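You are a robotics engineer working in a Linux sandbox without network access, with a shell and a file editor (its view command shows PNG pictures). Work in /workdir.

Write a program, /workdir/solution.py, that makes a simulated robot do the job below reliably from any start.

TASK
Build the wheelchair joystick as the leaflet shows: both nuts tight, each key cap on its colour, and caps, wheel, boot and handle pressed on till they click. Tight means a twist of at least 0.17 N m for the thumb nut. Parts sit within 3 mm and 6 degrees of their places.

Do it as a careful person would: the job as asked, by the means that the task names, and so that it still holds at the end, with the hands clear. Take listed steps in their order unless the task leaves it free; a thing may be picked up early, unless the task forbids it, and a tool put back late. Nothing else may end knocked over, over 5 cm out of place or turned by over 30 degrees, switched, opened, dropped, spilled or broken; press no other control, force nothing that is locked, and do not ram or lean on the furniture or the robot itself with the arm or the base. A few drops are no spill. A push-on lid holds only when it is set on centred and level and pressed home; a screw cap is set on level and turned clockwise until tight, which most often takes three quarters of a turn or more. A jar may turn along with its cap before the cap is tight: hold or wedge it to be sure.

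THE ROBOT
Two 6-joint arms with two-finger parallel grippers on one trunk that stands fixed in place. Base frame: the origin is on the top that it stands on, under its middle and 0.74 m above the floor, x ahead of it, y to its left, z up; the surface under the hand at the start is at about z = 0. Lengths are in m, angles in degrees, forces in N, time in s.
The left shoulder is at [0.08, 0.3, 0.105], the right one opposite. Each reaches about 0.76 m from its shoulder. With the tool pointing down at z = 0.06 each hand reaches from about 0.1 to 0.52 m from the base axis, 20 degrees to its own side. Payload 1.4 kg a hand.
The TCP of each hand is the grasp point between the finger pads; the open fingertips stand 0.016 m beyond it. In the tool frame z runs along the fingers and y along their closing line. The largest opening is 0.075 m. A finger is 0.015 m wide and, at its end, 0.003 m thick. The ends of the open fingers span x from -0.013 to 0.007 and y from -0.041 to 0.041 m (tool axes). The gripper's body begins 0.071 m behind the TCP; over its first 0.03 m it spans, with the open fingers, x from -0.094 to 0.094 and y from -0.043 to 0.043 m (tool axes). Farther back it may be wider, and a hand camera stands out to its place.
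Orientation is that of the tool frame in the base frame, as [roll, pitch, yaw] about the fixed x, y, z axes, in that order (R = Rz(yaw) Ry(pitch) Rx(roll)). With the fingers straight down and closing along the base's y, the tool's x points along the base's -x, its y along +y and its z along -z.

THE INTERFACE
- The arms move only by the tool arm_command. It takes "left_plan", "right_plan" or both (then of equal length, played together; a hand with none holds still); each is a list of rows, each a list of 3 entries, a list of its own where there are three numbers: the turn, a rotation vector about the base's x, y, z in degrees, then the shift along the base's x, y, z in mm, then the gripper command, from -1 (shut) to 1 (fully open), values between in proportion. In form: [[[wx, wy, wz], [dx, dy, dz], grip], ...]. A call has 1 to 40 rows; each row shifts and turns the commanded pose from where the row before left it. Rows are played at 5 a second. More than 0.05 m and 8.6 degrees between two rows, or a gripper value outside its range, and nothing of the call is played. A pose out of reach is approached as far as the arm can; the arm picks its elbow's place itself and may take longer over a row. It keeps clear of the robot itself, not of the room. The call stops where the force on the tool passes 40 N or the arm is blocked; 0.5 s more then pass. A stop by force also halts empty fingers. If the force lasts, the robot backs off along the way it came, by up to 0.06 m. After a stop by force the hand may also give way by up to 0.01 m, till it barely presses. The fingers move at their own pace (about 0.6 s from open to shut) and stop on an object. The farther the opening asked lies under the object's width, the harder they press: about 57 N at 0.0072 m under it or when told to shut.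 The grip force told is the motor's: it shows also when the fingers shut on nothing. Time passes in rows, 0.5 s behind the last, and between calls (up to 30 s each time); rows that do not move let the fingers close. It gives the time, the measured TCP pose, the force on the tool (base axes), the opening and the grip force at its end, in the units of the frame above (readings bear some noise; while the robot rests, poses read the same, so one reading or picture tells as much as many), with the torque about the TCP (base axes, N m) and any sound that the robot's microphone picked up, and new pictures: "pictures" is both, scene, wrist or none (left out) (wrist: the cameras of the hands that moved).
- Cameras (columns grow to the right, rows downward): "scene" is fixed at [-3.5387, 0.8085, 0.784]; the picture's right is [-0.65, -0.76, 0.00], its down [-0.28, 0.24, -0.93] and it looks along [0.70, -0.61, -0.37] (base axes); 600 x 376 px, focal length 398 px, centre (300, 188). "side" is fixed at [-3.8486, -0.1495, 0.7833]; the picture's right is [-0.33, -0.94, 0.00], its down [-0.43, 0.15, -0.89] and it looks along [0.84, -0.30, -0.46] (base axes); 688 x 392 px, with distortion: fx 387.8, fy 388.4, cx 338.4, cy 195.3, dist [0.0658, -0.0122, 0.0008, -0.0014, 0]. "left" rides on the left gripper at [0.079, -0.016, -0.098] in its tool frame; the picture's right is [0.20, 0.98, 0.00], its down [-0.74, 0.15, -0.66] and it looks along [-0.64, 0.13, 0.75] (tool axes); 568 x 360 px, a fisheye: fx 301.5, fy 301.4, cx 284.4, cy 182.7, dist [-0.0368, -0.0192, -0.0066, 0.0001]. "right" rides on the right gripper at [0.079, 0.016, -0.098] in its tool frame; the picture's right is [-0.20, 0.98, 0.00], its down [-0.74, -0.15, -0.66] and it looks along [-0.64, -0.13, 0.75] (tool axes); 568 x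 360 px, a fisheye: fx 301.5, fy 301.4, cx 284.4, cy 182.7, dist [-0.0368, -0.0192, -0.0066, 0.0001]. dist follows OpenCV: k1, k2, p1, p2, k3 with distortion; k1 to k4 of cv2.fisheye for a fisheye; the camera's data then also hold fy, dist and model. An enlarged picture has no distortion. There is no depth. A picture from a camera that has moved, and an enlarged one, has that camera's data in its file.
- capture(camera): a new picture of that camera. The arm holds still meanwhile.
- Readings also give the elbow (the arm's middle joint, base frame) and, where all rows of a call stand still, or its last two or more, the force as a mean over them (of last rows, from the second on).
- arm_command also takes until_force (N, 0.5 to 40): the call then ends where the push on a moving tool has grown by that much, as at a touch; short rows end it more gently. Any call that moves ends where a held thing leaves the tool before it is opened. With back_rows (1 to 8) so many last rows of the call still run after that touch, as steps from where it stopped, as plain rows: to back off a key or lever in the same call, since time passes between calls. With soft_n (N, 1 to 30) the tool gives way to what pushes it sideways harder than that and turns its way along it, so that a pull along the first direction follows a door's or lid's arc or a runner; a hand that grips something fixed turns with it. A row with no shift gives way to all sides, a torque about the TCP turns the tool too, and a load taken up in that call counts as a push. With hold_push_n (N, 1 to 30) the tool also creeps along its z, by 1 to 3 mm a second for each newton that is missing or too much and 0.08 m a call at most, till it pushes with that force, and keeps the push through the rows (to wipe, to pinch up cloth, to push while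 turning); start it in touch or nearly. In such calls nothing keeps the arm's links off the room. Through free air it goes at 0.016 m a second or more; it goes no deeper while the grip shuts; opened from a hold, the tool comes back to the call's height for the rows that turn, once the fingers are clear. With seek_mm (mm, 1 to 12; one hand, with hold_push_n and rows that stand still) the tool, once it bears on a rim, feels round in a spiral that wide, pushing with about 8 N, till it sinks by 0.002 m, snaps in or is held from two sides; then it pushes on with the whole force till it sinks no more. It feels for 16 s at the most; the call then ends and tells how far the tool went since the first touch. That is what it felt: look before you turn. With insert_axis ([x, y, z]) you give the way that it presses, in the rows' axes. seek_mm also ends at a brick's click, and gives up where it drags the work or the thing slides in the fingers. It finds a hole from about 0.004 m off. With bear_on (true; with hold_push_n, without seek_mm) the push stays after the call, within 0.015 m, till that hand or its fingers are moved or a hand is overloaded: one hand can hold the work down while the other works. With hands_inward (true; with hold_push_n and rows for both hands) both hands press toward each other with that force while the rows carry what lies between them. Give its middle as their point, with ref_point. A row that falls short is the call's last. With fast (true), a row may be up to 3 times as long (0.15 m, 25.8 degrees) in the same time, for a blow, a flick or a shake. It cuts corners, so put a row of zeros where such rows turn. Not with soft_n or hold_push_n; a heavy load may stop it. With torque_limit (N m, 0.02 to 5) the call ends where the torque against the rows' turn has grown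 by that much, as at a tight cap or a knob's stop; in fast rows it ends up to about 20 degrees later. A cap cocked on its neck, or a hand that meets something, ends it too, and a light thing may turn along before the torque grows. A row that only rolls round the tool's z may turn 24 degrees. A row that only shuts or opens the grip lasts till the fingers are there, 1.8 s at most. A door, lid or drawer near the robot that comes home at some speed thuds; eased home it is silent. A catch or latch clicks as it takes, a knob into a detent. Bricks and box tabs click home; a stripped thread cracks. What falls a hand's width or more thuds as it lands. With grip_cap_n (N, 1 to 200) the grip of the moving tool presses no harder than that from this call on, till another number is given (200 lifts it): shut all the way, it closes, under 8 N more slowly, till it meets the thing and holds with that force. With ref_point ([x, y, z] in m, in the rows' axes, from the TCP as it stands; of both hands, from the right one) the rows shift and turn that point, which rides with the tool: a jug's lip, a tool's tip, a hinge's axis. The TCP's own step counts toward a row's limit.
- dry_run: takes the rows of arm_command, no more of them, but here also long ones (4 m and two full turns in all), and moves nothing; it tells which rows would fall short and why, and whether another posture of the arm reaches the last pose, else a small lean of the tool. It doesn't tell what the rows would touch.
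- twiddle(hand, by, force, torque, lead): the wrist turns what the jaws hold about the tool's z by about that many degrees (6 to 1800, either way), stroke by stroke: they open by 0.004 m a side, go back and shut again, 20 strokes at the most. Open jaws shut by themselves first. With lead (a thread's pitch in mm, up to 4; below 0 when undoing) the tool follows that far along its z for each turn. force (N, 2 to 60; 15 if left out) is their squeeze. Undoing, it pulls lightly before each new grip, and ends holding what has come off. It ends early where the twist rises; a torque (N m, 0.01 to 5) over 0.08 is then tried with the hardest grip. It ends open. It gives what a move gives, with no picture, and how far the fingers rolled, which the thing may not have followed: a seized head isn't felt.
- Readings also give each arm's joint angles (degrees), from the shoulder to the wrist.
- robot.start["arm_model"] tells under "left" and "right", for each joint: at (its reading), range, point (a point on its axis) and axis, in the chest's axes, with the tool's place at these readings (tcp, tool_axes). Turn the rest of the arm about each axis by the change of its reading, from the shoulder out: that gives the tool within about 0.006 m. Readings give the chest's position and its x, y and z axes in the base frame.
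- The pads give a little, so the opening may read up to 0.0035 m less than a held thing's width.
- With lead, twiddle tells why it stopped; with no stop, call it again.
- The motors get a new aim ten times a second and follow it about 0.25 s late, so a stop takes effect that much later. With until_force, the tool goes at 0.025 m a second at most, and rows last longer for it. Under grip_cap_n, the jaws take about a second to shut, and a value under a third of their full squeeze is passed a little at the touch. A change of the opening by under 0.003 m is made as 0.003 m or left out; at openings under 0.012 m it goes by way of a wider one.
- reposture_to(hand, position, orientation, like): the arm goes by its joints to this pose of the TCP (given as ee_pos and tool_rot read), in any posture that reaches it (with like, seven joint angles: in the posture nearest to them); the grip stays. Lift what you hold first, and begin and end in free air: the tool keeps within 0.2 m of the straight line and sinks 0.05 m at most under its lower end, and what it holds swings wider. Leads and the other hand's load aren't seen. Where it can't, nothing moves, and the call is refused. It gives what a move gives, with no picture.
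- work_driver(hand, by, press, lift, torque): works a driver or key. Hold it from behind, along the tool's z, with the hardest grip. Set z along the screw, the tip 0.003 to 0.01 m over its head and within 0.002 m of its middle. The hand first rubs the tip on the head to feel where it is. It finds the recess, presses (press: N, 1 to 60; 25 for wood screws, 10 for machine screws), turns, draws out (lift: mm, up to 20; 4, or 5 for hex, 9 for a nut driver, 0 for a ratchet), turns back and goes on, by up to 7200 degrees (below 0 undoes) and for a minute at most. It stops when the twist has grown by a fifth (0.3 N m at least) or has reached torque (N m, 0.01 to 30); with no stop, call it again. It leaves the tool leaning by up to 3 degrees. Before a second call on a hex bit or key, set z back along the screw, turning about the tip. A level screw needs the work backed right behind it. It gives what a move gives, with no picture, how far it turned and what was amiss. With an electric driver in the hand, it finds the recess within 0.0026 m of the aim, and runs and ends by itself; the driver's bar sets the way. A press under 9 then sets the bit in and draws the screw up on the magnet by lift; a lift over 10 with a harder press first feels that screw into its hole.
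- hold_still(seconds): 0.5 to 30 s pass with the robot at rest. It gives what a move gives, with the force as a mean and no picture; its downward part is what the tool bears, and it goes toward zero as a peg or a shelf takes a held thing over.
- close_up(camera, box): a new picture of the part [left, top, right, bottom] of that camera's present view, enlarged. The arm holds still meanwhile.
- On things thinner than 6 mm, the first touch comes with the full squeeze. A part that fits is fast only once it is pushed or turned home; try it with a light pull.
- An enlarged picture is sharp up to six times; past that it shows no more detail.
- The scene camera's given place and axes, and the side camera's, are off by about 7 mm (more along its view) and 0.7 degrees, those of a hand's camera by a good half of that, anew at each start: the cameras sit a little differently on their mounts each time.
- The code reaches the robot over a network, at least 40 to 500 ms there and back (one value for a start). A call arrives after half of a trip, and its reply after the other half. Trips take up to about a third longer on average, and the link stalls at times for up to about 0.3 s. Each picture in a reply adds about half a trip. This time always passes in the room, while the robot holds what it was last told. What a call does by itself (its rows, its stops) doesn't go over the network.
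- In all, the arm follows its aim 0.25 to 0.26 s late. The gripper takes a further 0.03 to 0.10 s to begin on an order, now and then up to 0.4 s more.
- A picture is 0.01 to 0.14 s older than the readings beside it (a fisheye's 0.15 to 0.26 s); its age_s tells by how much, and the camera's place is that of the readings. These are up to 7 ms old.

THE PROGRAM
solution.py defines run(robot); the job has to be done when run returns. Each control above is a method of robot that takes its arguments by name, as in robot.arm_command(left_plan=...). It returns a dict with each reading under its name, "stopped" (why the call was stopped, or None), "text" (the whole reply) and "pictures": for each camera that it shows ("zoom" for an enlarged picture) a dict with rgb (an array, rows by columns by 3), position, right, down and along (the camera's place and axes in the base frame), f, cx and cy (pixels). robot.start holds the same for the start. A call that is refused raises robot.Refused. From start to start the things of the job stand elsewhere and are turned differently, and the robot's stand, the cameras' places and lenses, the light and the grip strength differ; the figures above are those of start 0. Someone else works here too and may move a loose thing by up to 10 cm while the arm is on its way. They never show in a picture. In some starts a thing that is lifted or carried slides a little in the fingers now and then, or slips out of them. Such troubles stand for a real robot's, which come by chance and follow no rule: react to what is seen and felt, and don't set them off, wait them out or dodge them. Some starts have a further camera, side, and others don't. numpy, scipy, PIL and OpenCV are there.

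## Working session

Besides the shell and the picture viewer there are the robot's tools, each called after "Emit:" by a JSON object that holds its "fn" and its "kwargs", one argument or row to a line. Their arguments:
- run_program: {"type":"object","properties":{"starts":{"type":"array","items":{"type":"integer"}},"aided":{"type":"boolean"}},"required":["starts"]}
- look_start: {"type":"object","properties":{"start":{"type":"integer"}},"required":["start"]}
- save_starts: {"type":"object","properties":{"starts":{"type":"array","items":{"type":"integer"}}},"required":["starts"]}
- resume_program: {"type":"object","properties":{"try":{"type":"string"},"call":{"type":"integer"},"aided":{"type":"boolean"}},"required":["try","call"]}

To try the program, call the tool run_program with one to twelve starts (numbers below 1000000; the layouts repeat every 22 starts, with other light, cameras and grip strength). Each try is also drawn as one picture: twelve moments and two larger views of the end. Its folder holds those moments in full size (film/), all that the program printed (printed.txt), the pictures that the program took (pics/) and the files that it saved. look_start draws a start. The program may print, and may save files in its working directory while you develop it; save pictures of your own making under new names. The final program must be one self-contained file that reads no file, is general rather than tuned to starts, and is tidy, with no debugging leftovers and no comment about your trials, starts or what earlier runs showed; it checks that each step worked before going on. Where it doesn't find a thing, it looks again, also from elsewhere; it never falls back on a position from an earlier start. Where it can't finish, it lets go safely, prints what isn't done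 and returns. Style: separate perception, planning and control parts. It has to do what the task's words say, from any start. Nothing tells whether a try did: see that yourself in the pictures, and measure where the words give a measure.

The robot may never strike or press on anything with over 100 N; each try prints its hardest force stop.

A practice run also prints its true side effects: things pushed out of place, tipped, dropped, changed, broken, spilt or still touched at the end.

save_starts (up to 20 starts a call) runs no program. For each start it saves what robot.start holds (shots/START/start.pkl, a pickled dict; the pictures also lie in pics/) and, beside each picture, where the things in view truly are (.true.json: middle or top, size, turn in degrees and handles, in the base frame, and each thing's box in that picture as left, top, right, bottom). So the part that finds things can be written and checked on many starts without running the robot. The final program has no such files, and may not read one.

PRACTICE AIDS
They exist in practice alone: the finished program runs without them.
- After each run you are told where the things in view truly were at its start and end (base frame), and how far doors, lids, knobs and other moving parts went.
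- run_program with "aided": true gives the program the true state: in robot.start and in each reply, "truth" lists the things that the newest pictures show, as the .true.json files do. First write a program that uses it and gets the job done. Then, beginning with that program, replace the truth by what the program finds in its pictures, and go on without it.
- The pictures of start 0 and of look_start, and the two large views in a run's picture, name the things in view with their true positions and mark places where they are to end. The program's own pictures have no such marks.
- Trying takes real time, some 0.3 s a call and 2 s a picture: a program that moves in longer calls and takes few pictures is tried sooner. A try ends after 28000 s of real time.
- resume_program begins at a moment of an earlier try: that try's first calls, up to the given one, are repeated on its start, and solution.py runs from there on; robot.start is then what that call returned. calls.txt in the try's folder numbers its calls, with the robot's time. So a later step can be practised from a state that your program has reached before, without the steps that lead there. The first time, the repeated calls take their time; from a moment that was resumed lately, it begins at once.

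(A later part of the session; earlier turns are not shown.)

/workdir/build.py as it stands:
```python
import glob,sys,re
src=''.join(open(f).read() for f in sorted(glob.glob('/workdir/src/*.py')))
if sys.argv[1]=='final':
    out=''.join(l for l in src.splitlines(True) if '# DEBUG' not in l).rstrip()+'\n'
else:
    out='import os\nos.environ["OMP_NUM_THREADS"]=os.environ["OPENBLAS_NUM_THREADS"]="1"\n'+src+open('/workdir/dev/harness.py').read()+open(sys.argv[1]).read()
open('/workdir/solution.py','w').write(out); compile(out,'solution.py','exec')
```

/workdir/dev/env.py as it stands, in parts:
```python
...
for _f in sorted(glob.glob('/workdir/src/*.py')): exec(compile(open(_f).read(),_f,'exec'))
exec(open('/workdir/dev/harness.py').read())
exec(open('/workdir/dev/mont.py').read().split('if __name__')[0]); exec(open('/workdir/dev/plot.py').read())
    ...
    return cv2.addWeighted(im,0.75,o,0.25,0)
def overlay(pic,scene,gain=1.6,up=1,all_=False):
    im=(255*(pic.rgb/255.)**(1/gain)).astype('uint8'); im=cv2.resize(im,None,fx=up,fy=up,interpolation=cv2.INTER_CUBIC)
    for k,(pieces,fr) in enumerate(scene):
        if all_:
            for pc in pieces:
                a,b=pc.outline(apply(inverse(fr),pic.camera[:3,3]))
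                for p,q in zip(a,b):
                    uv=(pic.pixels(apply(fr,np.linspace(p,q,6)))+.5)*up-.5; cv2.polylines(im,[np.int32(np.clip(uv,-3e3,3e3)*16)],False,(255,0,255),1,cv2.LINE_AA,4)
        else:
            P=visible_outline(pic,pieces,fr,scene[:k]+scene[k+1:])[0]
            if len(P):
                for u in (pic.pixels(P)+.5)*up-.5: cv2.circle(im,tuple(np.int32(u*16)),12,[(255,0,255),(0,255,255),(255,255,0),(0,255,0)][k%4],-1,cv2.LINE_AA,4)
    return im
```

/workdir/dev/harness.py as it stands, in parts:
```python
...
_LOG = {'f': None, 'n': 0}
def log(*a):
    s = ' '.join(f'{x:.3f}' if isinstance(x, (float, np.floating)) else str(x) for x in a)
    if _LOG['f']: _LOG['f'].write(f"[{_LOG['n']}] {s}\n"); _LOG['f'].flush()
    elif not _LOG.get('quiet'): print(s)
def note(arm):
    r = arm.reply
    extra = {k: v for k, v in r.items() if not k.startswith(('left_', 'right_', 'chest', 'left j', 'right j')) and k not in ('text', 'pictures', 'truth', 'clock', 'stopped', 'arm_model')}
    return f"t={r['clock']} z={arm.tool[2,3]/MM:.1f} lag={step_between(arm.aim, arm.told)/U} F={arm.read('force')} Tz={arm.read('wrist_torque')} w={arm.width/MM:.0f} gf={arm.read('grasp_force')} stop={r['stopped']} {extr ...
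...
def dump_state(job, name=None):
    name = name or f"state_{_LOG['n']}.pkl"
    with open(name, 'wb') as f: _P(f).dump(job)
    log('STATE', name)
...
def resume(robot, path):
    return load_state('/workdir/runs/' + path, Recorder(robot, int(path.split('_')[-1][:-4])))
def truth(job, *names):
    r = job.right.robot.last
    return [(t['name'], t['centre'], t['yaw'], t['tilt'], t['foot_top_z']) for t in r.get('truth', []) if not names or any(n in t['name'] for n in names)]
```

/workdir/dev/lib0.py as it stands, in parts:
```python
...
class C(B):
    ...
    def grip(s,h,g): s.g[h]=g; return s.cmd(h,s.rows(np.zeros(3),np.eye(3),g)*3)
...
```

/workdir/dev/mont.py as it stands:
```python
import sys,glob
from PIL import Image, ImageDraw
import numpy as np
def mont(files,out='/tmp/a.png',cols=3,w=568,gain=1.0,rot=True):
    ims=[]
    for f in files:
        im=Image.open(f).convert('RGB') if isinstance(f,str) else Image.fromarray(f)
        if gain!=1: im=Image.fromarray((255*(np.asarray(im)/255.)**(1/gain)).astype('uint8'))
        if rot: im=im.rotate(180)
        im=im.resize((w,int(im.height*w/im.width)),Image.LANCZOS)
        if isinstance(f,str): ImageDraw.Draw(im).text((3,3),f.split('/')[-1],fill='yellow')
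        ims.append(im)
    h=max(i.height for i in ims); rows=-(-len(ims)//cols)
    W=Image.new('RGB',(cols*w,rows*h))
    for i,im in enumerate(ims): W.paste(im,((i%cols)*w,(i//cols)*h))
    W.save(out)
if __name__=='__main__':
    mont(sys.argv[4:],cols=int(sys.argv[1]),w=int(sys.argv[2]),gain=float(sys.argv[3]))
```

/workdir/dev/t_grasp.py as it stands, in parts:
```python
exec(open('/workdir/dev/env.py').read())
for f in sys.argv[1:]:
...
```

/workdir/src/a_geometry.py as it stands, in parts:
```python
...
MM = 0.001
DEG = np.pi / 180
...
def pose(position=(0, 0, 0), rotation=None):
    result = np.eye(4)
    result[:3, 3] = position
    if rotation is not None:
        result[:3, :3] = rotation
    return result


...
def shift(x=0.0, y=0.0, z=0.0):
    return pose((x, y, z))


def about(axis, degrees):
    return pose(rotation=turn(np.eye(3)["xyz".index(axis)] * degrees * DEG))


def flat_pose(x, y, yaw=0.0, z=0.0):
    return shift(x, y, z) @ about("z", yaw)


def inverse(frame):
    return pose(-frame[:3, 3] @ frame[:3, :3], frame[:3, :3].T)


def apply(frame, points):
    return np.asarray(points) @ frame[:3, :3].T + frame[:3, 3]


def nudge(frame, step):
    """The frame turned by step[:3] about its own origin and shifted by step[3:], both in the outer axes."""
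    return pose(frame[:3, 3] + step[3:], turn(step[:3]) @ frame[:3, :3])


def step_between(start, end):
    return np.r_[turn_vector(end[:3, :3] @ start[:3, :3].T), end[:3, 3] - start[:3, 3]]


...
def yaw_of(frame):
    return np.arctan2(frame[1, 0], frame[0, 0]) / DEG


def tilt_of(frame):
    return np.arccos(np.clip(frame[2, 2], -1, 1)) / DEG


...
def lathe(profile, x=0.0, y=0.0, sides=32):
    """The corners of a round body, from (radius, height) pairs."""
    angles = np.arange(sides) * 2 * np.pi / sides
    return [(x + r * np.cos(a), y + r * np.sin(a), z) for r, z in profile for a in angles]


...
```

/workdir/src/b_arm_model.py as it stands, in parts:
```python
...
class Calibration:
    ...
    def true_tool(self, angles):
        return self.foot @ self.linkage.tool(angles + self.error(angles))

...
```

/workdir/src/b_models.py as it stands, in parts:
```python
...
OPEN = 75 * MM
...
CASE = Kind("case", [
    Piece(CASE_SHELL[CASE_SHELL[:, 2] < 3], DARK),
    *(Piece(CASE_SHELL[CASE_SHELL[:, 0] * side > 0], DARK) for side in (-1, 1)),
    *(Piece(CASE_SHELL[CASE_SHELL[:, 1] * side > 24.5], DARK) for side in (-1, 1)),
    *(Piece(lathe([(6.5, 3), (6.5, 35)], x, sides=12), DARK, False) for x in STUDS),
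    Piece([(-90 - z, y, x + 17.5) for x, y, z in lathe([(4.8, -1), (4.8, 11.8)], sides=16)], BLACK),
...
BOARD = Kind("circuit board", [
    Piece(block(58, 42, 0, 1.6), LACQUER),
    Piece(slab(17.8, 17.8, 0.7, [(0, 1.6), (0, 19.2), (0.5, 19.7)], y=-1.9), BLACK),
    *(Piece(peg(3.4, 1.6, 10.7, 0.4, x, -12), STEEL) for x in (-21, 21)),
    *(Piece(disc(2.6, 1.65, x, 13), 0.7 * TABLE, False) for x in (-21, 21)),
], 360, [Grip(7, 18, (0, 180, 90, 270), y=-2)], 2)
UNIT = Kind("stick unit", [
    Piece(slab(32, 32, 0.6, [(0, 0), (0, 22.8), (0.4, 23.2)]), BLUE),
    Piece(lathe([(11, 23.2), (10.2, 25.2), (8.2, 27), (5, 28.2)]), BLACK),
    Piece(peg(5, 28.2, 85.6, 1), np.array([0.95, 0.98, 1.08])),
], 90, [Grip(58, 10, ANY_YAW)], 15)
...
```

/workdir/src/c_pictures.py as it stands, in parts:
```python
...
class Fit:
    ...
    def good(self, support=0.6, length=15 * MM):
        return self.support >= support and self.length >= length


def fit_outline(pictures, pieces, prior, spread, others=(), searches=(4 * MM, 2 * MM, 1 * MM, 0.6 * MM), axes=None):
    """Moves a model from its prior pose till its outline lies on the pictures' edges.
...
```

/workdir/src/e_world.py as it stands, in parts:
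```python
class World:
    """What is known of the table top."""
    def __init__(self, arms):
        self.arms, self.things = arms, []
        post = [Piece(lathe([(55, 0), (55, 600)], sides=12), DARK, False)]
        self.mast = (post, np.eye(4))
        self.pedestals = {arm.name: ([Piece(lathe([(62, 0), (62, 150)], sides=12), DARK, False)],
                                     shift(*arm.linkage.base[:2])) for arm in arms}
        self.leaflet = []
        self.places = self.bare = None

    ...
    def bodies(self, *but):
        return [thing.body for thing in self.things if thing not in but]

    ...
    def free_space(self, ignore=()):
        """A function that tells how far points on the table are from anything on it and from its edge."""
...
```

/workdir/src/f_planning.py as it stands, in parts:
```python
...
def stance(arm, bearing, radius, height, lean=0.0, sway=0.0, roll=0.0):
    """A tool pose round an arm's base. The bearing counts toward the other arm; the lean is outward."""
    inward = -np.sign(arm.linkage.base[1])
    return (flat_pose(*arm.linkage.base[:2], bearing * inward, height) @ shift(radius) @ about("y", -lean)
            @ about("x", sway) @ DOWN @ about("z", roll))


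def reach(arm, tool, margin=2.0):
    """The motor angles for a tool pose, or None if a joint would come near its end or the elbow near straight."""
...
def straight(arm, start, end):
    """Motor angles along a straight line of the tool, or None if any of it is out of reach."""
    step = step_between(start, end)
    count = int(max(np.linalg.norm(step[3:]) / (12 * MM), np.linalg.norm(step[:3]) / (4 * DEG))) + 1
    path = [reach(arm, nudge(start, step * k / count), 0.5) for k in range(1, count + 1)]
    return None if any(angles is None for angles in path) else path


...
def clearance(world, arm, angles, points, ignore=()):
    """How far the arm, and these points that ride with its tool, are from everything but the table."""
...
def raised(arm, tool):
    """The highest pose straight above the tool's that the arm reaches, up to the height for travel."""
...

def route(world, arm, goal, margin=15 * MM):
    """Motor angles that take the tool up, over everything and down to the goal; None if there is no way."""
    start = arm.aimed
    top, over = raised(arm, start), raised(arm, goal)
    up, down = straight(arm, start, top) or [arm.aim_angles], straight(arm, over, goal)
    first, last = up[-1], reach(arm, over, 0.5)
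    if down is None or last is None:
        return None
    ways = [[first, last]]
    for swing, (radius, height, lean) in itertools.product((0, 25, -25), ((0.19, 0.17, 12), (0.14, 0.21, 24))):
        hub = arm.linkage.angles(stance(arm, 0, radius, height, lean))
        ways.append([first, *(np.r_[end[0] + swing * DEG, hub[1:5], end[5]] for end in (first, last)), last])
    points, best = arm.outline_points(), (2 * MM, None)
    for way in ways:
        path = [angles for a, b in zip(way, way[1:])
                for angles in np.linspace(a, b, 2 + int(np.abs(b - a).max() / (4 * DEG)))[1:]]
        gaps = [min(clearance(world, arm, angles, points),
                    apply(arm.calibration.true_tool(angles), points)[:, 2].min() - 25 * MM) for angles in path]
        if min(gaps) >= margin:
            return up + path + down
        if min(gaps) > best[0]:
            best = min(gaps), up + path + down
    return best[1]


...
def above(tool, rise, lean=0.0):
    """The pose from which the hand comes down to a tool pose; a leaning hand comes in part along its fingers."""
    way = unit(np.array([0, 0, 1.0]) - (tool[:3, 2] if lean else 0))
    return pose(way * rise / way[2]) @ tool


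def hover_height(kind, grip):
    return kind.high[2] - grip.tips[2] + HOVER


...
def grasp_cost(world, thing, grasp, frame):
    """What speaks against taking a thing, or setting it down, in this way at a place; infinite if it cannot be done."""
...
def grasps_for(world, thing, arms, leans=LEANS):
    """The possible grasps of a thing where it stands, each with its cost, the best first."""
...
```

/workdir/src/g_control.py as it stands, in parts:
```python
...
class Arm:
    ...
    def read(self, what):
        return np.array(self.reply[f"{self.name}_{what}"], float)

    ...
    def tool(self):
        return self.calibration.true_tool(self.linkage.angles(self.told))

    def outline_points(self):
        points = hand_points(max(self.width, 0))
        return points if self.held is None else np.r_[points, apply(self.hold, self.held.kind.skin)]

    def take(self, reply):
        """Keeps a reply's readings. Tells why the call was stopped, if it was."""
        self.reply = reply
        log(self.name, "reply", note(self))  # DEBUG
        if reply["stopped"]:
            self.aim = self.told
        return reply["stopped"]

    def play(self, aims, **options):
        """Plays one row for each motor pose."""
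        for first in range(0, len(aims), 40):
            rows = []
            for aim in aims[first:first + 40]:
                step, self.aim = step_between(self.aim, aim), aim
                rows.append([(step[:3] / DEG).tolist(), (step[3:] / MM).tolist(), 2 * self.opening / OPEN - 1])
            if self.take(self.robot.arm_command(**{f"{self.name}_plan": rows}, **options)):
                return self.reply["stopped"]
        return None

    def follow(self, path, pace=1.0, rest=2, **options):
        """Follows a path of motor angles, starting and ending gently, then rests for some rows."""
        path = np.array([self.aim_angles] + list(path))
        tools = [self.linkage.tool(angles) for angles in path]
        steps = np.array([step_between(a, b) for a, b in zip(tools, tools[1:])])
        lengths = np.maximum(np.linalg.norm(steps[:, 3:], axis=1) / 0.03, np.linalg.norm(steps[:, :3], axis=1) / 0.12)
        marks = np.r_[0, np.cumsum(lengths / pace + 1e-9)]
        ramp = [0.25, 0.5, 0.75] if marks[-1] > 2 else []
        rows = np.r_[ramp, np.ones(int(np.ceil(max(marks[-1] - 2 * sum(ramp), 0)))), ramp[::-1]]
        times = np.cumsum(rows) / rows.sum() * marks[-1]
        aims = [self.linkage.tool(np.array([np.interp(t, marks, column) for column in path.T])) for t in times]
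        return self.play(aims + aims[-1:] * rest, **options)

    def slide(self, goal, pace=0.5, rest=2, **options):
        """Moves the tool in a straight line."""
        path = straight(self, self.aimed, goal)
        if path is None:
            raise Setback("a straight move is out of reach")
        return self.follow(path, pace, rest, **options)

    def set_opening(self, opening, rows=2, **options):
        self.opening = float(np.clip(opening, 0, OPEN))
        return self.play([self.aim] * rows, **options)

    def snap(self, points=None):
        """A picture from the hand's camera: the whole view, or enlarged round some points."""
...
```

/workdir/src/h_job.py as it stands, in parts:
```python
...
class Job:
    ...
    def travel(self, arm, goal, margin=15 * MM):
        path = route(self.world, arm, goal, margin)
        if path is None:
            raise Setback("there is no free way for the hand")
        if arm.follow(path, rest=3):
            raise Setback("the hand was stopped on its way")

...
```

```bash
cd /workdir; cut -c1-700 runs/011_start0/log.txt; ls runs/011_start0/pics; cat runs/011_start0/calls.txt | tail -3
```

```text
[61] 0 0 {'stopped': None, 'right hand would fall short': "row 9, 10, 11, 12, 13, 14, 15, 16, 17, 18, 19, 20, 21, 22, 23, 24, 25, 26, 27, 28, 29, 30, 31, 32 (row 9: the arm would meet the robot's body; short by 0.004 m and 0.0 degrees; no clear posture reaches the last pose from here)"} right hand would fall short: row 9, 10, 11, 12, 13, 14, 15, 16, 17, 18, 19, 20, 21, 22, 23, 24, 25, 26, 27, 28, 29, 30, 31, 32 (row 9: the arm would meet the robot's body; short by 0.004 m and 0.0 degrees; no clear posture reaches the last pose from here)
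[62] 0 -15  right hand would fall short: row 16, 17, 18, 19, 20, 21, 22, 23, 24, 25, 26, 27, 28, 29, 30, 31, 32 (row 16: the arm would meet the robot's body; short by 0.006 m and 0.0 degrees; no clear posture reaches the last pose from here)
[63] 0 -30  right hand would fall short: row 22, 23, 24, 25, 26, 27, 28, 29, 30, 31, 32 (row 22: the arm would meet the robot's body; short by 0.003 m and 0.0 degrees; no clear posture reaches the last pose from here)
[64] 0 -40  right hand would fall short: row 26, 27, 28, 29, 30, 31, 32 (row 26: the arm would meet the robot's body; short by 0.004 m and 0.0 degrees; no clear posture reaches the last pose from here; it does with the tool turned by [10.0, 28.0, 0.0] degrees about the base axes)
[65] 90 0  right hand would fall short: row 16, 17, 18, 19, 20, 21, 22, 23, 24, 25, 26, 27, 28, 29, 30, 31, 32 (row 16: the arm would meet the robot's body; short by 0.003 m and 0.0 degrees; no clear posture reaches the last pose from here)
[66] 90 20  right hand would fall short: row 16, 17, 18, 19, 20, 21, 22, 23, 24, 25, 26, 27, 28, 29, 30, 31, 32 (row 16: the arm would meet the robot's body; short by 0.007 m and 0.0 degrees; no clear posture reaches the last pose from here)
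[67] 90 -20  right hand would fall short: row 18, 19, 20, 21, 22, 23, 24, 25, 26, 27, 28, 29, 30, 31, 32 (row 18: the arm would meet the robot's body; short by 0.007 m and 0.0 degrees; no clear posture reaches the last pose from here)
[68] -90 0  right hand would fall short: row 16, 17, 18, 19, 20, 21, 22, 23, 24, 25, 26, 27, 28, 29, 30, 31, 32 (row 16: the arm would meet the robot's body; short by 0.006 m and 0.0 degrees; no clear posture reaches the last pose from here)
[69] 60 -20  right hand would fall short: row 21, 22, 23, 24, 25, 26, 27, 28, 29, 30, 31, 32 (row 21: the arm would meet the robot's body; short by 0.003 m and 0.0 degrees; no clear posture reaches the last pose from here)
[70] 60 -35  right hand would fall short: row 22, 23, 24, 25, 26, 27, 28, 29, 30, 31, 32 (row 22: the arm would meet the robot's body; short by 0.007 m and 0.0 degrees; no clear posture reaches the last pose from here)
[71] 110 0  right hand would fall short: row 14, 15, 16, 17, 18, 19, 20, 21, 22, 23, 24, 25, 26, 27, 28, 29, 30, 31, 32 (row 14: the arm would meet the robot's body; short by 0.006 m and 0.0 degrees; no clear posture reaches the last pose from here)
[72] 110 20  right hand would fall short: row 14, 15, 16, 17, 18, 19, 20, 21, 22, 23, 24, 25, 26, 27, 28, 29, 30, 31, 32 (row 14: the arm would meet the robot's body; short by 0.006 m and 0.0 degrees; no clear posture reaches the last pose from here)
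[73] 110 35  right hand would fall short: row 1, 2, 3, 4, 5, 6, 7, 8, 9, 10, 11, 12, 13, 14, 15, 16, 17, 18, 19, 20, 21, 22, 23, 24, 25, 26, 27, 28, 29, 30, 31, 32 (row 1: joint 6 at its end (1 is at the shoulder); short by 0.015 m and 12.0 degrees; no clear posture reaches the last pose from here)
[74] right reply t=151.7 z=141.4 lag=[ 0.15  0.22 -0.34 -0.16 -0.3   1.42] F=[0.1 0.5 0.2] Tz=[0.01 0.   0.01] w=75 gf=0.1 stop=None 
[75] left reply t=155.5 z=204.6 lag=[ 1.59  1.07  7.75 17.34 15.16 -5.84] F=[-2.1  0.8 -2.9] Tz=[-0.04 -0.02  0.04] w=75 gf=0.0 stop=None {'left hand out of reach, approached as far as the arm can': 'row 14 (row 14: the arm would meet the other arm; short by 0.009 m and 3.0 degrees)'}
095_zoom.json
095_zoom.png
74 151.7 s arm_command
75 155.5 s arm_command
76 155.7 s close_up
```

```bash
cd /workdir; grep -h "reach" runs/0{08,09,10}*/log.txt | cut -c1-30,120-330 | head -20; python3 dev/mont.py 1 800 1.3 runs/011_start0/pics/095_zoom.png
```

```text
(no output)
```

View /tmp/a.png

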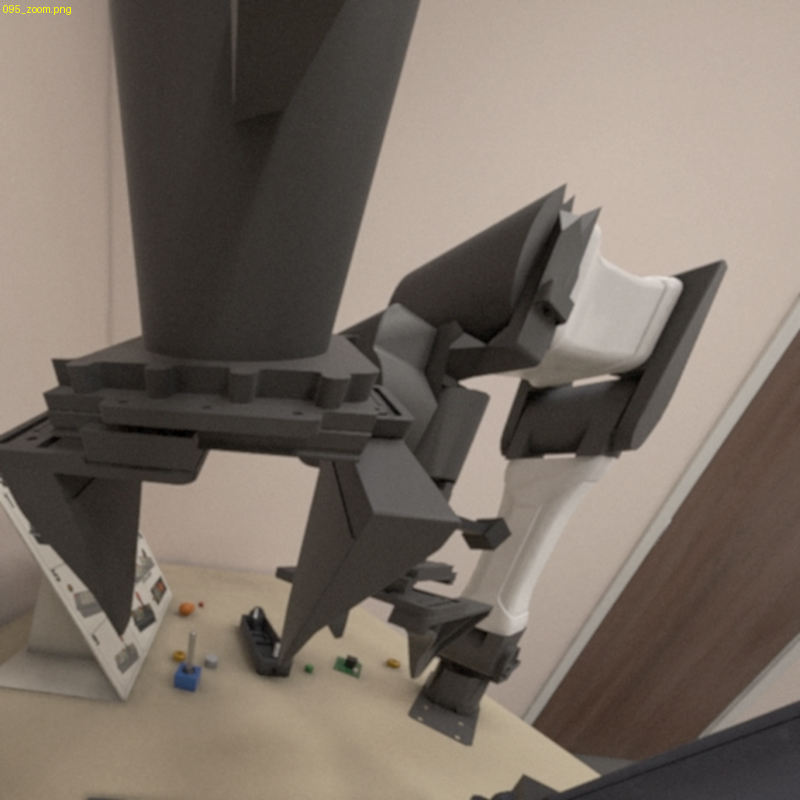

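```bash
cd /workdir; python3 - <<'E'
p='/workdir/src/e_world.py'; s=open(p).read()
s=s.replace("lathe([(62, 0), (62, 150)], sides=12)","lathe([(38, 0), (50, 85), (50, 125), (35, 160)], sides=12)")
open(p,'w').write(s)
p='/workdir/src/f_planning.py'; s=open(p).read()
i=s.index('def route(world'); j=s.index('HOVER =')
s=s[:i]+'''def routes(world, arm, goal, margin=15 * MM):
    """Paths of motor angles that take the tool up, over everything and down to the goal, the roomiest last."""
    start = arm.aimed
    top, over = raised(arm, start), raised(arm, goal)
    up, down = straight(arm, start, top) or [arm.aim_angles], straight(arm, over, goal)
    first, last = up[-1], reach(arm, over, 0.5)
    if down is None or last is None:
        return
    ways = [[first, last]]
    for swing, (radius, height, lean) in itertools.product((0, 25, -25), ((0.22, 0.15, 5), (0.16, 0.21, 22))):
        hub = arm.linkage.angles(stance(arm, 0, radius, height, lean))
        ways.append([first, *(np.r_[end[0] + swing * DEG, hub[1:5], end[5]] for end in (first, last)), last])
    points, tight = arm.outline_points(), []
    for way in ways:
        path = [angles for a, b in zip(way, way[1:])
                for angles in np.linspace(a, b, 2 + int(np.abs(b - a).max() / (4 * DEG)))[1:]]
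        gaps = [min(clearance(world, arm, angles, points),
                    apply(arm.calibration.true_tool(angles), points)[:, 2].min() - 10 * MM) for angles in path]
        if min(gaps) >= margin:
            yield up + path + down
        elif min(gaps) > 1 * MM:
            tight.append((np.mean(np.minimum(gaps, margin)) + min(gaps), up + path + down))
    yield from (path for _, path in sorted(tight, key=lambda entry: -entry[0]))


'''+s[j:]
s=s.replace("the roomiest last","the better ones first")
open(p,'w').write(s)
p='/workdir/src/g_control.py'; s=open(p).read()
i=s.index('    def take(self'); j=s.index('    def follow(')
s=s[:i]+'''    def take(self, reply):
        """Keeps a reply's readings. Tells why the move ended early, if it did."""
        self.reply = reply
        log(self.name, "reply", note(self))  # DEBUG
        trouble = reply["stopped"] or next((key for key in reply if "out of reach" in key), None)
        if trouble:
            self.aim = self.told
        return trouble

    def rows(self, aims):
        steps = (step_between(a, b) for a, b in zip([self.aim, *aims], aims))
        return [[(step[:3] / DEG).tolist(), (step[3:] / MM).tolist(), 2 * self.opening / OPEN - 1] for step in steps]

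    def can_follow(self, path):
        """Asks the robot whether a path of motor angles keeps clear of the robot itself."""
        picks = np.unique(np.linspace(0, len(path) - 1, 30).round().astype(int))
        reply = self.robot.dry_run(**{f"{self.name}_plan": self.rows([self.linkage.tool(path[k]) for k in picks])})
        log("dry", reply["text"][:200])  # DEBUG
        return "would fall short" not in reply["text"]

    def play(self, aims, **options):
        """Plays one row for each motor pose."""
        for first in range(0, len(aims), 40):
            rows, self.aim = self.rows(aims[first:first + 40]), aims[first:first + 40][-1]
            trouble = self.take(self.robot.arm_command(**{f"{self.name}_plan": rows}, **options))
            if trouble:
                return trouble
        return None

'''+s[j:]
s=s.replace('''    def set_opening(''','''    def guide(self, goal, pace=0.5, rest=3, **options):
        """Moves the tool by what it lacks to a pose, which makes up for how it trails its aim."""
        return self.slide(nudge(self.aimed, step_between(self.tool, goal)), pace, rest, **options)

    def set_opening(''')
open(p,'w').write(s)
p='/workdir/src/h_job.py'; s=open(p).read()
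s=s.replace('''        path = route(self.world, arm, goal, margin)
''','''        path = next((path for path in routes(self.world, arm, goal, margin) if arm.can_follow(path)), None)
''')
open(p,'w').write(s)
E
cat > dev/x2.py <<'E'
def refit(job,arm,thing,spread=(0.4,0.4,3,4,4,1),zoom=True):
    pic=arm.snap(apply(thing.pose,thing.kind.box*1.0+np.sign(thing.kind.box-thing.kind.box.mean(0))*0.008) if zoom else None)
    f=fit_outline([pic],thing.kind.pieces,thing.pose,spread,job.world.bodies(thing)+[pic.hand],np.array([6,4,2,1,0.6])*MM)
    log('refit',thing.kind.name,step_between(thing.pose,f.pose)/U,f.support,f.length/MM,'z',f.pose[2,3]/MM,'tilt',tilt_of(f.pose),'sd',np.sqrt(np.diag(np.linalg.inv(f.information+np.diag((np.array(spread)*U)**-2.))))/U)
    cv2.imwrite(f"ov_{_LOG['n']}.png",overlay(pic,[(thing.kind.pieces,f.pose),pic.hand])[...,::-1])
    if f.good(): thing.pose=f.pose
    return f
def inhand(job,arm):
    thing=arm.held; thing.pose=arm.tool@arm.hold
    pic=arm.snap(apply(thing.pose,thing.kind.box))
    f=fit_outline([pic],thing.kind.pieces,pic.tool@arm.hold,(0.7,1.5,1,2,0.7,0.8),job.world.bodies(thing)+[pic.hand],np.array([3,2,1,0.6])*MM,axes=pic.tool)
    new=inverse(pic.tool)@f.pose
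    log('inhand',thing.kind.name,step_between(arm.hold,new)/U,f.support,f.length/MM,'w',arm.width/MM)
    cv2.imwrite(f"ov_{_LOG['n']}.png",overlay(pic,[(thing.kind.pieces,f.pose),pic.hand])[...,::-1])
    if f.good(): arm.hold=new
def level(frame): return flat_pose(*frame[:2,3],yaw_of(frame),frame[2,3])
def pick(job,thing,g):
    arm=g.arm; rise=hover_height(thing.kind,g.grip); arm.opening=g.opening
    job.travel(arm,above(thing.pose@g.tool,rise,g.lean))
    refit(job,arm,thing)
    goal=level(thing.pose)@g.tool
    for h in (rise-8*MM,6*MM,0):
        arm.guide(above(goal,h,g.lean)); log('err',step_between(above(goal,h,g.lean),arm.tool)/U)
    hold=inverse(arm.tool)@thing.pose
    arm.set_opening(0,2)
    want=inverse(g.tool); hold=pose(want[:3,3]+(hold[:3,3]-want[:3,3])*(1,0,1),want[:3,:3])
    arm.held,arm.hold=thing,hold
    arm.slide(above(arm.aimed,rise,g.lean),rest=3)
    inhand(job,arm)
def put(job,arm,frame,rise=0.03):
    thing=arm.held; goal=frame@inverse(arm.hold)
    job.travel(arm,above(goal,rise))
    for h in (6*MM,0):
        arm.guide(above(goal,h)); log('err',step_between(above(goal,h),arm.tool)/U)
    arm.set_opening(arm.width+16*MM,2); thing.pose=frame; arm.held=None
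    arm.slide(above(arm.aimed,0.06),rest=3)
    refit(job,arm,thing)
def T(job,kind): return next(t for t in job.world.things if t.kind is kind and not t.built)
def run(robot):
    job=resume(robot,'010_start0/state_60.pkl'); a=job.right; job.world.pedestals=World(job.arms).pedestals
    case=T(job,CASE); g=grasps_for(job.world,case,[a],(0,))[0][1]; log(g.yaw,g.grip.tips)
    room=job.world.free_space([case])
    best=max(((room(apply(f,CASE.skin)).min(),b,r) for b in range(-60,40,5) for r in (0.26,0.28,0.3) for f in [flat_pose(0.06,-0.3,b)@shift(r)]))
    log(best); f=flat_pose(0.06,-0.3,best[1])@shift(best[2])
    g=min(((c+grasp_cost(job.world,case,g,f),k,g) for k,(c,g) in enumerate(grasps_for(job.world,case,[a],(0,)))))[2]
    pick(job,case,g); put(job,a,f); log(truth(job,'case')); dump_state(job)
E
python3 build.py dev/x2.py
```

```text
(no output)
```

Emit:
{"fn": "resume_program", "kwargs": {
  "try": "010_start0",
  "call": 60,
  "aided": true
}}

```text
start 0: the program crashed; ended at 149 s after 3 calls; force stops 0; side effects: none; picture: runs/012_start0/film.png
truly, at the start (base frame, m): joystick case middle [0.325, -0.176, 0.028], turned -42.0 degrees; stick unit middle [0.326, 0.008, 0.043], turned -148.0 degrees; circuit board middle [0.197, -0.264, 0.01], turned -77.0 degrees; joystick cover middle [0.17, 0.143, 0.01], turned 47.0 degrees; thumb nut middle [0.382, -0.024, 0.007], turned 34.0 degrees; key cap middle [0.542, -0.228, 0.006], turned -103.0 degrees; key cap middle [0.278, -0.427, 0.006], turned 45.0 degrees; key cap middle [0.234, -0.186, 0.006], turned -28.0 degrees; speed wheel middle [0.341, -0.057, 0.008], turned -101.0 degrees; rubber boot middle [0.424, -0.304, 0.013], turned 68.0 degrees; stick handle middle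 [0.522, -0.163, 0.014], turned -64.0 degrees; calculator middle [0.24, 0.382, 0.01], turned -53.0 degrees; joystick leaflet middle [0.555, 0.013, 0.133], turned -47.0 degrees
truly, at the end (base frame, m): joystick case middle [0.325, -0.176, 0.028], turned -42.0 degrees; stick unit middle [0.326, 0.008, 0.043], turned -148.0 degrees; circuit board middle [0.197, -0.264, 0.01], turned -77.0 degrees; joystick cover middle [0.17, 0.143, 0.01], turned 47.0 degrees; thumb nut middle [0.146, -0.341, 0.007], turned 114.0 degrees; thumb nut middle [0.382, -0.024, 0.007], turned 34.0 degrees; key cap middle [0.278, -0.427, 0.006], turned 45.0 degrees; key cap middle [0.234, -0.186, 0.006], turned -28.0 degrees; speed wheel middle [0.341, -0.057, 0.008], turned -101.0 degrees; rubber boot middle [0.424, -0.304, 0.013], turned 68.0 degrees; stick handle middle [0.522, -0.163, 0.014], turned -64.0 degrees; calculator middle [0.24, 0.382, 0.01], turned -53.0 degrees; joystick leaflet middle [0.555, 0.013, 0.133], turned -47.0 degrees
Traceback (most recent call last):
  File "solution.py", line 1515, in run
    pick(job,case,g); put(job,a,f); log(truth(job,'case')); dump_state(job)
    ~~~~^^^^^^^^^^^^
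  File "solution.py", line 1489, in pick
    refit(job,arm,thing)
    ~~~~~^^^^^^^^^^^^^^^
  File "solution.py", line 1474, in refit
    cv2.imwrite(f"ov_{_LOG['n']}.png",overlay(pic,[(thing.kind.pieces,f.pose),pic.hand])[...,::-1])
                                      ^^^^^^^
NameError: name 'overlay' is not defined
```

```bash
cd /workdir; d=$(ls -d runs/* | tail -1); cut -c1-260 $d/log.txt; python3 dev/mont.py 3 600 1 $d/ov_*.png
```

```text
[60] 0 [0.   0.   0.01]
[60] (np.float32(0.034461245), -50, 0.3)
[61] dry every row is in reach
[62] right reply t=148.9 z=89.3 lag=[ 0.1  -0.37 -0.03 -0.66 -0.81  2.36] F=[-0.2  0.2  0.3] Tz=[0.02 0.01 0.02] w=75 gf=0.1 stop=None 
[63] refit case [ 0.12  0.03 -0.09 -0.19  0.55 -0.64] 0.777 395.258 z -1.193 tilt 0.134 sd [0.17 0.13 0.03 0.1  0.12 0.13]Traceback (most recent call last):
  File "/workdir/dev/mont.py", line 18, in <module>
    mont(sys.argv[4:],cols=int(sys.argv[1]),w=int(sys.argv[2]),gain=float(sys.argv[3]))
    ~~~~^^^^^^^^^^^^^^^^^^^^^^^^^^^^^^^^^^^^^^^^^^^^^^^^^^^^^^^^^^^^^^^^^^^^^^^^^^^^^^^
  File "/workdir/dev/mont.py", line 7, in mont
    im=Image.open(f).convert('RGB') if isinstance(f,str) else Image.fromarray(f)
       ~~~~~~~~~~^^^
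    fp = builtins.open(filename, "rb")
FileNotFoundError: [Errno 2] No such file or directory: 'runs/012_start0/ov_*.png'
```

View /tmp/a.png

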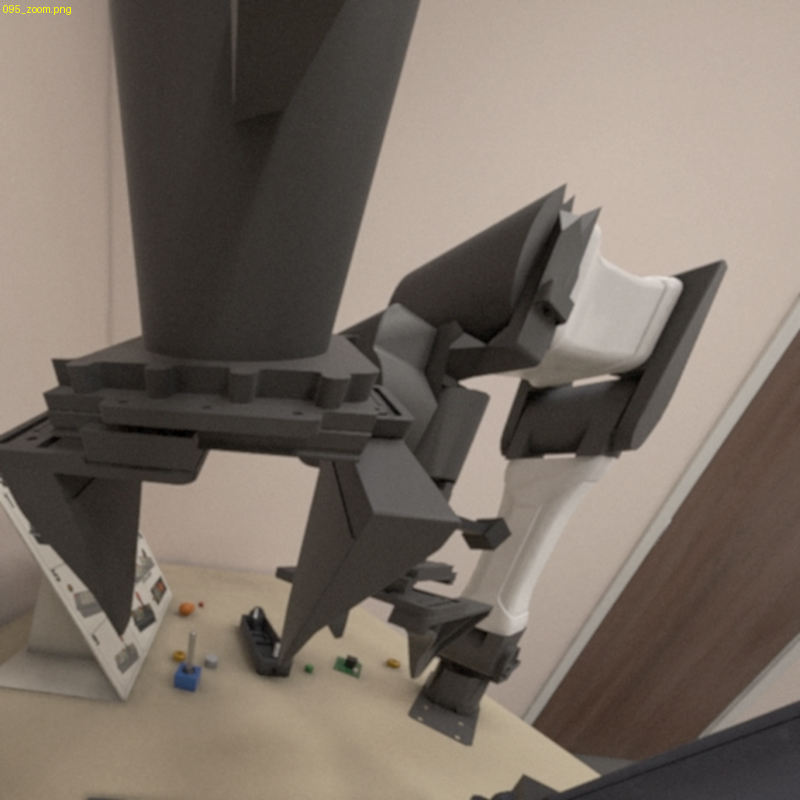

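```bash
cd /workdir; python3 - <<'E'
s=open('dev/env.py').read(); i=s.index('def overlay'); open('dev/env.py','w').write(s[:i]); open('dev/harness.py','a').write(s[i:])
E
python3 build.py dev/x2.py
```

```text
(no output)
```

Emit:
{"fn": "resume_program", "kwargs": {
  "try": "010_start0",
  "call": 60,
  "aided": true
}}

```text
start 0: the program ran to its end; ended at 174 s after 16 calls; force stops 0; side effects: none; picture: runs/013_start0/film.png
truly, at the start (base frame, m): joystick case middle [0.325, -0.176, 0.028], turned -42.0 degrees; stick unit middle [0.326, 0.008, 0.043], turned -148.0 degrees; circuit board middle [0.197, -0.264, 0.01], turned -77.0 degrees; joystick cover middle [0.17, 0.143, 0.01], turned 47.0 degrees; thumb nut middle [0.382, -0.024, 0.007], turned 34.0 degrees; key cap middle [0.542, -0.228, 0.006], turned -103.0 degrees; key cap middle [0.278, -0.427, 0.006], turned 45.0 degrees; key cap middle [0.234, -0.186, 0.006], turned -28.0 degrees; speed wheel middle [0.341, -0.057, 0.008], turned -101.0 degrees; rubber boot middle [0.424, -0.304, 0.013], turned 68.0 degrees; stick handle middle [0.522, -0.163, 0.014], turned -64.0 degrees; calculator middle [0.24, 0.382, 0.01], turned -53.0 degrees; joystick leaflet middle [0.555, 0.013, 0.133], turned -47.0 degrees
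truly, at the end (base frame, m): joystick case middle [0.271, -0.527, 0.028], turned -49.0 degrees; stick unit middle [0.326, 0.008, 0.043], turned -148.0 degrees; circuit board middle [0.197, -0.264, 0.01], turned -77.0 degrees; joystick cover middle [0.17, 0.143, 0.01], turned 47.0 degrees; thumb nut middle [0.146, -0.341, 0.007], turned 114.0 degrees; thumb nut middle [0.382, -0.024, 0.007], turned 34.0 degrees; key cap middle [0.278, -0.427, 0.006], turned 45.0 degrees; key cap middle [0.234, -0.186, 0.006], turned -28.0 degrees; speed wheel middle [0.341, -0.057, 0.008], turned -101.0 degrees; rubber boot middle [0.424, -0.304, 0.013], turned 68.0 degrees; stick handle middle [0.522, -0.163, 0.014], turned -64.0 degrees; calculator middle [0.24, 0.382, 0.01], turned -53.0 degrees
```

```bash
cd /workdir; d=$(ls -d runs/* | tail -1); cut -c1-260 $d/log.txt; python3 dev/mont.py 3 560 1 $d/ov_*.png
```

```text
[60] 0 [0.   0.   0.01]
[60] (np.float32(0.034461245), -50, 0.3)
[61] dry every row is in reach
[62] right reply t=149.1 z=88.9 lag=[-0.06 -0.24 -0.34 -0.46 -0.81  1.96] F=[-0.3  0.2  0.2] Tz=[0.02 0.01 0.02] w=75 gf=0.1 stop=None 
[63] refit case [ 0.14 -0.   -0.08 -0.16  0.4  -0.64] 0.701 360.889 z -1.189 tilt 0.152 sd [0.24 0.26 0.08 0.1  0.18 0.36]
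[64] right reply t=151.2 z=78.2 lag=[ 0.08 -0.23 -0.19 -0.76 -1.29  1.78] F=[-0.3 -0.1 -0.2] Tz=[ 0.01  0.01 -0.03] w=75 gf=0.0 stop=None 
[64] err [ 0.15  0.01  0.14 -0.38 -0.46 -0.18]
[65] right reply t=153.9 z=32.6 lag=[ 0.08 -0.27  0.06  0.11  0.19  1.59] F=[ 0.1 -0.2  0.4] Tz=[0.01 0.01 0.03] w=75 gf=0.0 stop=None 
[65] err [-0.01 -0.02  0.24  0.81  1.36 -0.23]
[66] right reply t=155.4 z=26.4 lag=[ 0.02 -0.39  0.1   0.49  0.24  1.25] F=[-0.5  0.2  0.5] Tz=[0.   0.01 0.  ] w=75 gf=0.0 stop=None 
[66] err [-0.07 -0.1   0.05  0.28 -0.   -0.4 ]
[67] right reply t=157.2 z=26.0 lag=[ 0.02 -0.39  0.1  -0.01 -0.06  0.85] F=[-0.2  0.9  1.3] Tz=[ 0.   -0.07 -0.05] w=56 gf=57.2 stop=None 
[68] right reply t=160.0 z=79.7 lag=[-0.26  0.39  0.17 -2.6  -0.91 -5.29] F=[ 0.1  0.5 -2.7] Tz=[ 0.03 -0.01  0.  ] w=56 gf=56.8 stop=None 
[69] inhand case [-0.18  0.26  0.25 -0.27  0.16 -0.07] 0.903 290.980 w 55.600
[70] dry every row is in reach
[71] right reply t=166.5 z=56.3 lag=[-0.21 -0.2  -0.19 -0.42 -0.93 -1.14] F=[ 0.4 -0.5 -1.5] Tz=[-0.02  0.04  0.05] w=56 gf=57.0 stop=None 
[72] right reply t=168.2 z=33.7 lag=[-0.2  -0.07 -0.19 -0.9  -0.75 -0.95] F=[-0.7 -1.4 -1.5] Tz=[ 0.    0.02 -0.02] w=56 gf=56.6 stop=None 
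[72] err [ 0.02  0.14  0.01 -0.52  0.26  0.18]
[73] right reply t=169.7 z=27.0 lag=[-0.2   0.06 -0.19 -0.84 -0.89 -1.52] F=[ 0.   0.  -1.9] Tz=[-0.02 -0.02  0.  ] w=56 gf=56.9 stop=None 
[73] err [ 0.02  0.14  0.01  0.   -0.08 -0.58]
[74] right reply t=171.0 z=27.2 lag=[-0.13  0.13 -0.18 -1.24 -0.69 -1.32] F=[-1.2  0.1  0.3] Tz=[-0.01 -0.05 -0.01] w=72 gf=0.1 stop=None 
[75] right reply t=173.9 z=85.9 lag=[ 0.02  0.28 -0.29 -1.17 -0.99 -2.67] F=[-0.3  0.2 -0.8] Tz=[-0.01  0.    0.  ] w=72 gf=0.1 stop=None 
[76] refit case [ 0.11 -0.03 -0.01  0.48 -0.73 -1.88] 0.867 451.223 z -1.878 tilt 0.109 sd [0.16 0.15 0.03 0.09 0.11 0.11]
[76] [('joystick case', [0.271, -0.527, 0.028], -49.0, 0, [0.0, 0.055])]
[76] STATE state_76.pkl
```

View /tmp/a.png

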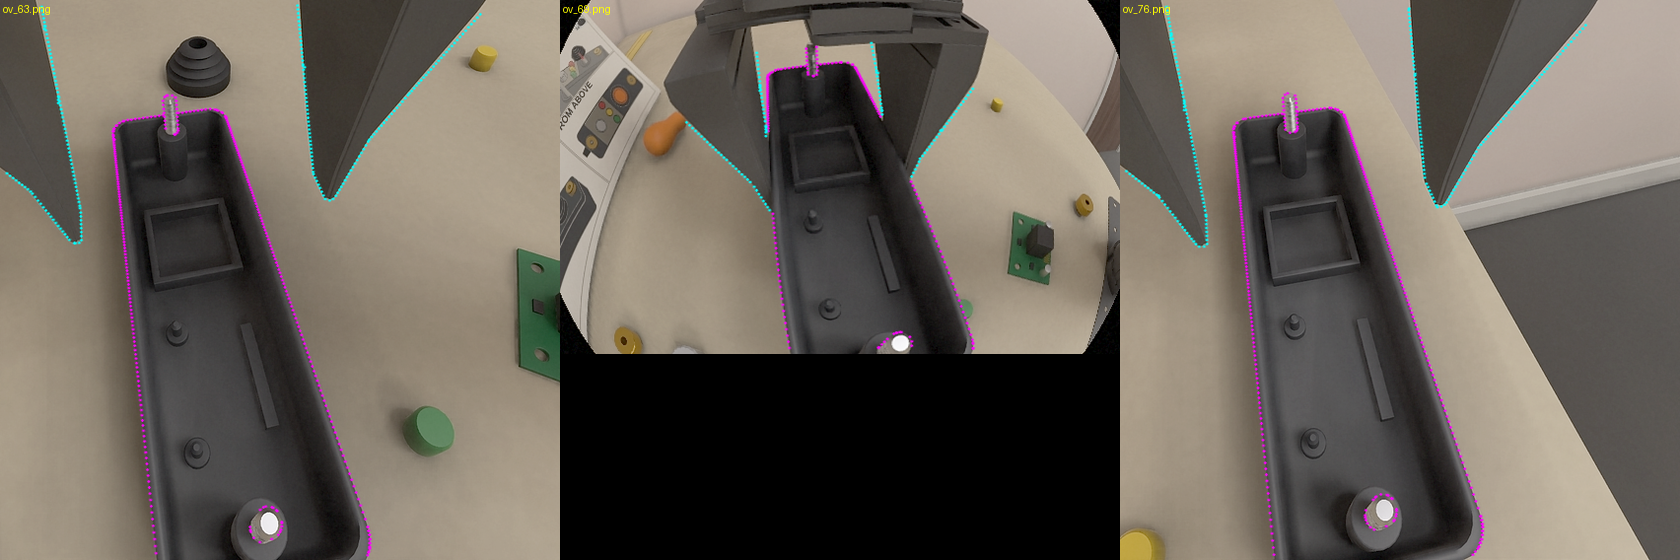

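```bash
cd /workdir; python3 - <<'E'
s=open('dev/x2.py').read(); open('dev/xlib.py','w').write(s[:s.index('def run(robot)')]+'''
def lower(job,arm,host,seat,hs,looks=(),**k):
    for h in hs:
        goal=shift(z=h*MM)@level(host.pose)@seat@inverse(arm.hold)
        st=arm.guide(goal,**k); log('   h',h,'part-in-seat',step_between(np.eye(4),inverse(level(host.pose)@seat)@arm.tool@arm.hold)/U)
        if st: return st
        if h in looks: arm.held.pose=arm.tool@arm.hold; refit(job,arm,host,(0.3,0.3,1,2,2,0.7),False); inhand(job,arm)
def release(job,arm,by=10,rise=0.05):
    th=arm.held; th.pose=arm.tool@arm.hold; th.built=True
    arm.set_opening(arm.width+by*MM,2); arm.held=None; arm.slide(above(arm.aimed,rise),rest=3); refit(job,arm,th,(1,1,2,2,2,1.5))
def choose(job,thing,target,yaws=(0,),grip_yaws=None):
    a=job.right; best=(np.inf,)
    for c,g in grasps_for(job.world,thing,[a],(0,)):
        if c>best[0]: break
        for y in yaws:
            t=target@about('z',y)@g.tool; an=reach(a,t)
            if an is not None and c+abs(an[5])*3<best[0]: best=(c+abs(an[5])*3,g,y)
    log('choose',best[0],best[1].yaw,best[2]); return best[1:]
''')
E
cat > dev/x3.py <<'E'
exec(open('/workdir/dev/xlib.py').read())
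def run(robot):
    job=resume(robot,'013_start0/state_76.pkl'); a=job.right; case=T(job,CASE)
    b=T(job,BOARD); seat=shift(-31*MM,0,8.3*MM); g,y=choose(job,b,case.pose@seat); pick(job,b,g)
    job.travel(a,shift(z=0.04)@level(case.pose)@seat@inverse(a.hold))
    lower(job,a,case,seat,(34,20,12,9,6,3,0,-2,-4),(34,12))
    release(job,a); log(step_between(np.eye(4),inverse(case.pose)@b.pose)/U,truth(job,'case','board'))
    b=T(job,UNIT); seat=shift(30*MM,0,4*MM); g,y=choose(job,b,case.pose@seat,(0,90,180,270)); pick(job,b,g); seat=seat@about('z',y)
    job.travel(a,shift(z=0.04)@level(case.pose)@seat@inverse(a.hold))
    lower(job,a,case,seat,(34,20,13,9,6,3,0,-2,-4),(34,13))
    release(job,a); log(step_between(np.eye(4),inverse(case.pose)@b.pose)/U,truth(job,'case','board','unit')); dump_state(job)
E
python3 build.py dev/x3.py
```

```text
(no output)
```

Emit:
{"fn": "resume_program", "kwargs": {
  "try": "013_start0",
  "call": 76,
  "aided": true
}}

```text
start 0: the program ran to its end; ended at 261 s after 54 calls; force stops 0; side effects: none; picture: runs/014_start0/film.png
truly, at the start (base frame, m): joystick case middle [0.325, -0.176, 0.028], turned -42.0 degrees; stick unit middle [0.326, 0.008, 0.043], turned -148.0 degrees; circuit board middle [0.197, -0.264, 0.01], turned -77.0 degrees; joystick cover middle [0.17, 0.143, 0.01], turned 47.0 degrees; thumb nut middle [0.382, -0.024, 0.007], turned 34.0 degrees; key cap middle [0.542, -0.228, 0.006], turned -103.0 degrees; key cap middle [0.278, -0.427, 0.006], turned 45.0 degrees; key cap middle [0.234, -0.186, 0.006], turned -28.0 degrees; speed wheel middle [0.341, -0.057, 0.008], turned -101.0 degrees; rubber boot middle [0.424, -0.304, 0.013], turned 68.0 degrees; stick handle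 middle [0.522, -0.163, 0.014], turned -64.0 degrees; calculator middle [0.24, 0.382, 0.01], turned -53.0 degrees; joystick leaflet middle [0.555, 0.013, 0.133], turned -47.0 degrees
truly, at the end (base frame, m): joystick case middle [0.271, -0.527, 0.028], turned -49.0 degrees; stick unit middle [0.292, -0.55, 0.047], turned 41.0 degrees; circuit board middle [0.251, -0.504, 0.018], turned -49.0 degrees; joystick cover middle [0.17, 0.143, 0.01], turned 47.0 degrees; thumb nut middle [0.146, -0.341, 0.007], turned 114.0 degrees; thumb nut middle [0.382, -0.024, 0.007], turned 34.0 degrees; key cap middle [0.278, -0.427, 0.006], turned 45.0 degrees; key cap middle [0.234, -0.186, 0.006], turned -28.0 degrees; speed wheel middle [0.341, -0.057, 0.008], turned -101.0 degrees; rubber boot middle [0.424, -0.304, 0.013], turned 68.0 degrees; stick handle middle [0.522, -0.163, 0.014], turned -64.0 degrees; calculator middle [0.24, 0.382, 0.01], turned -53.0 degrees
```

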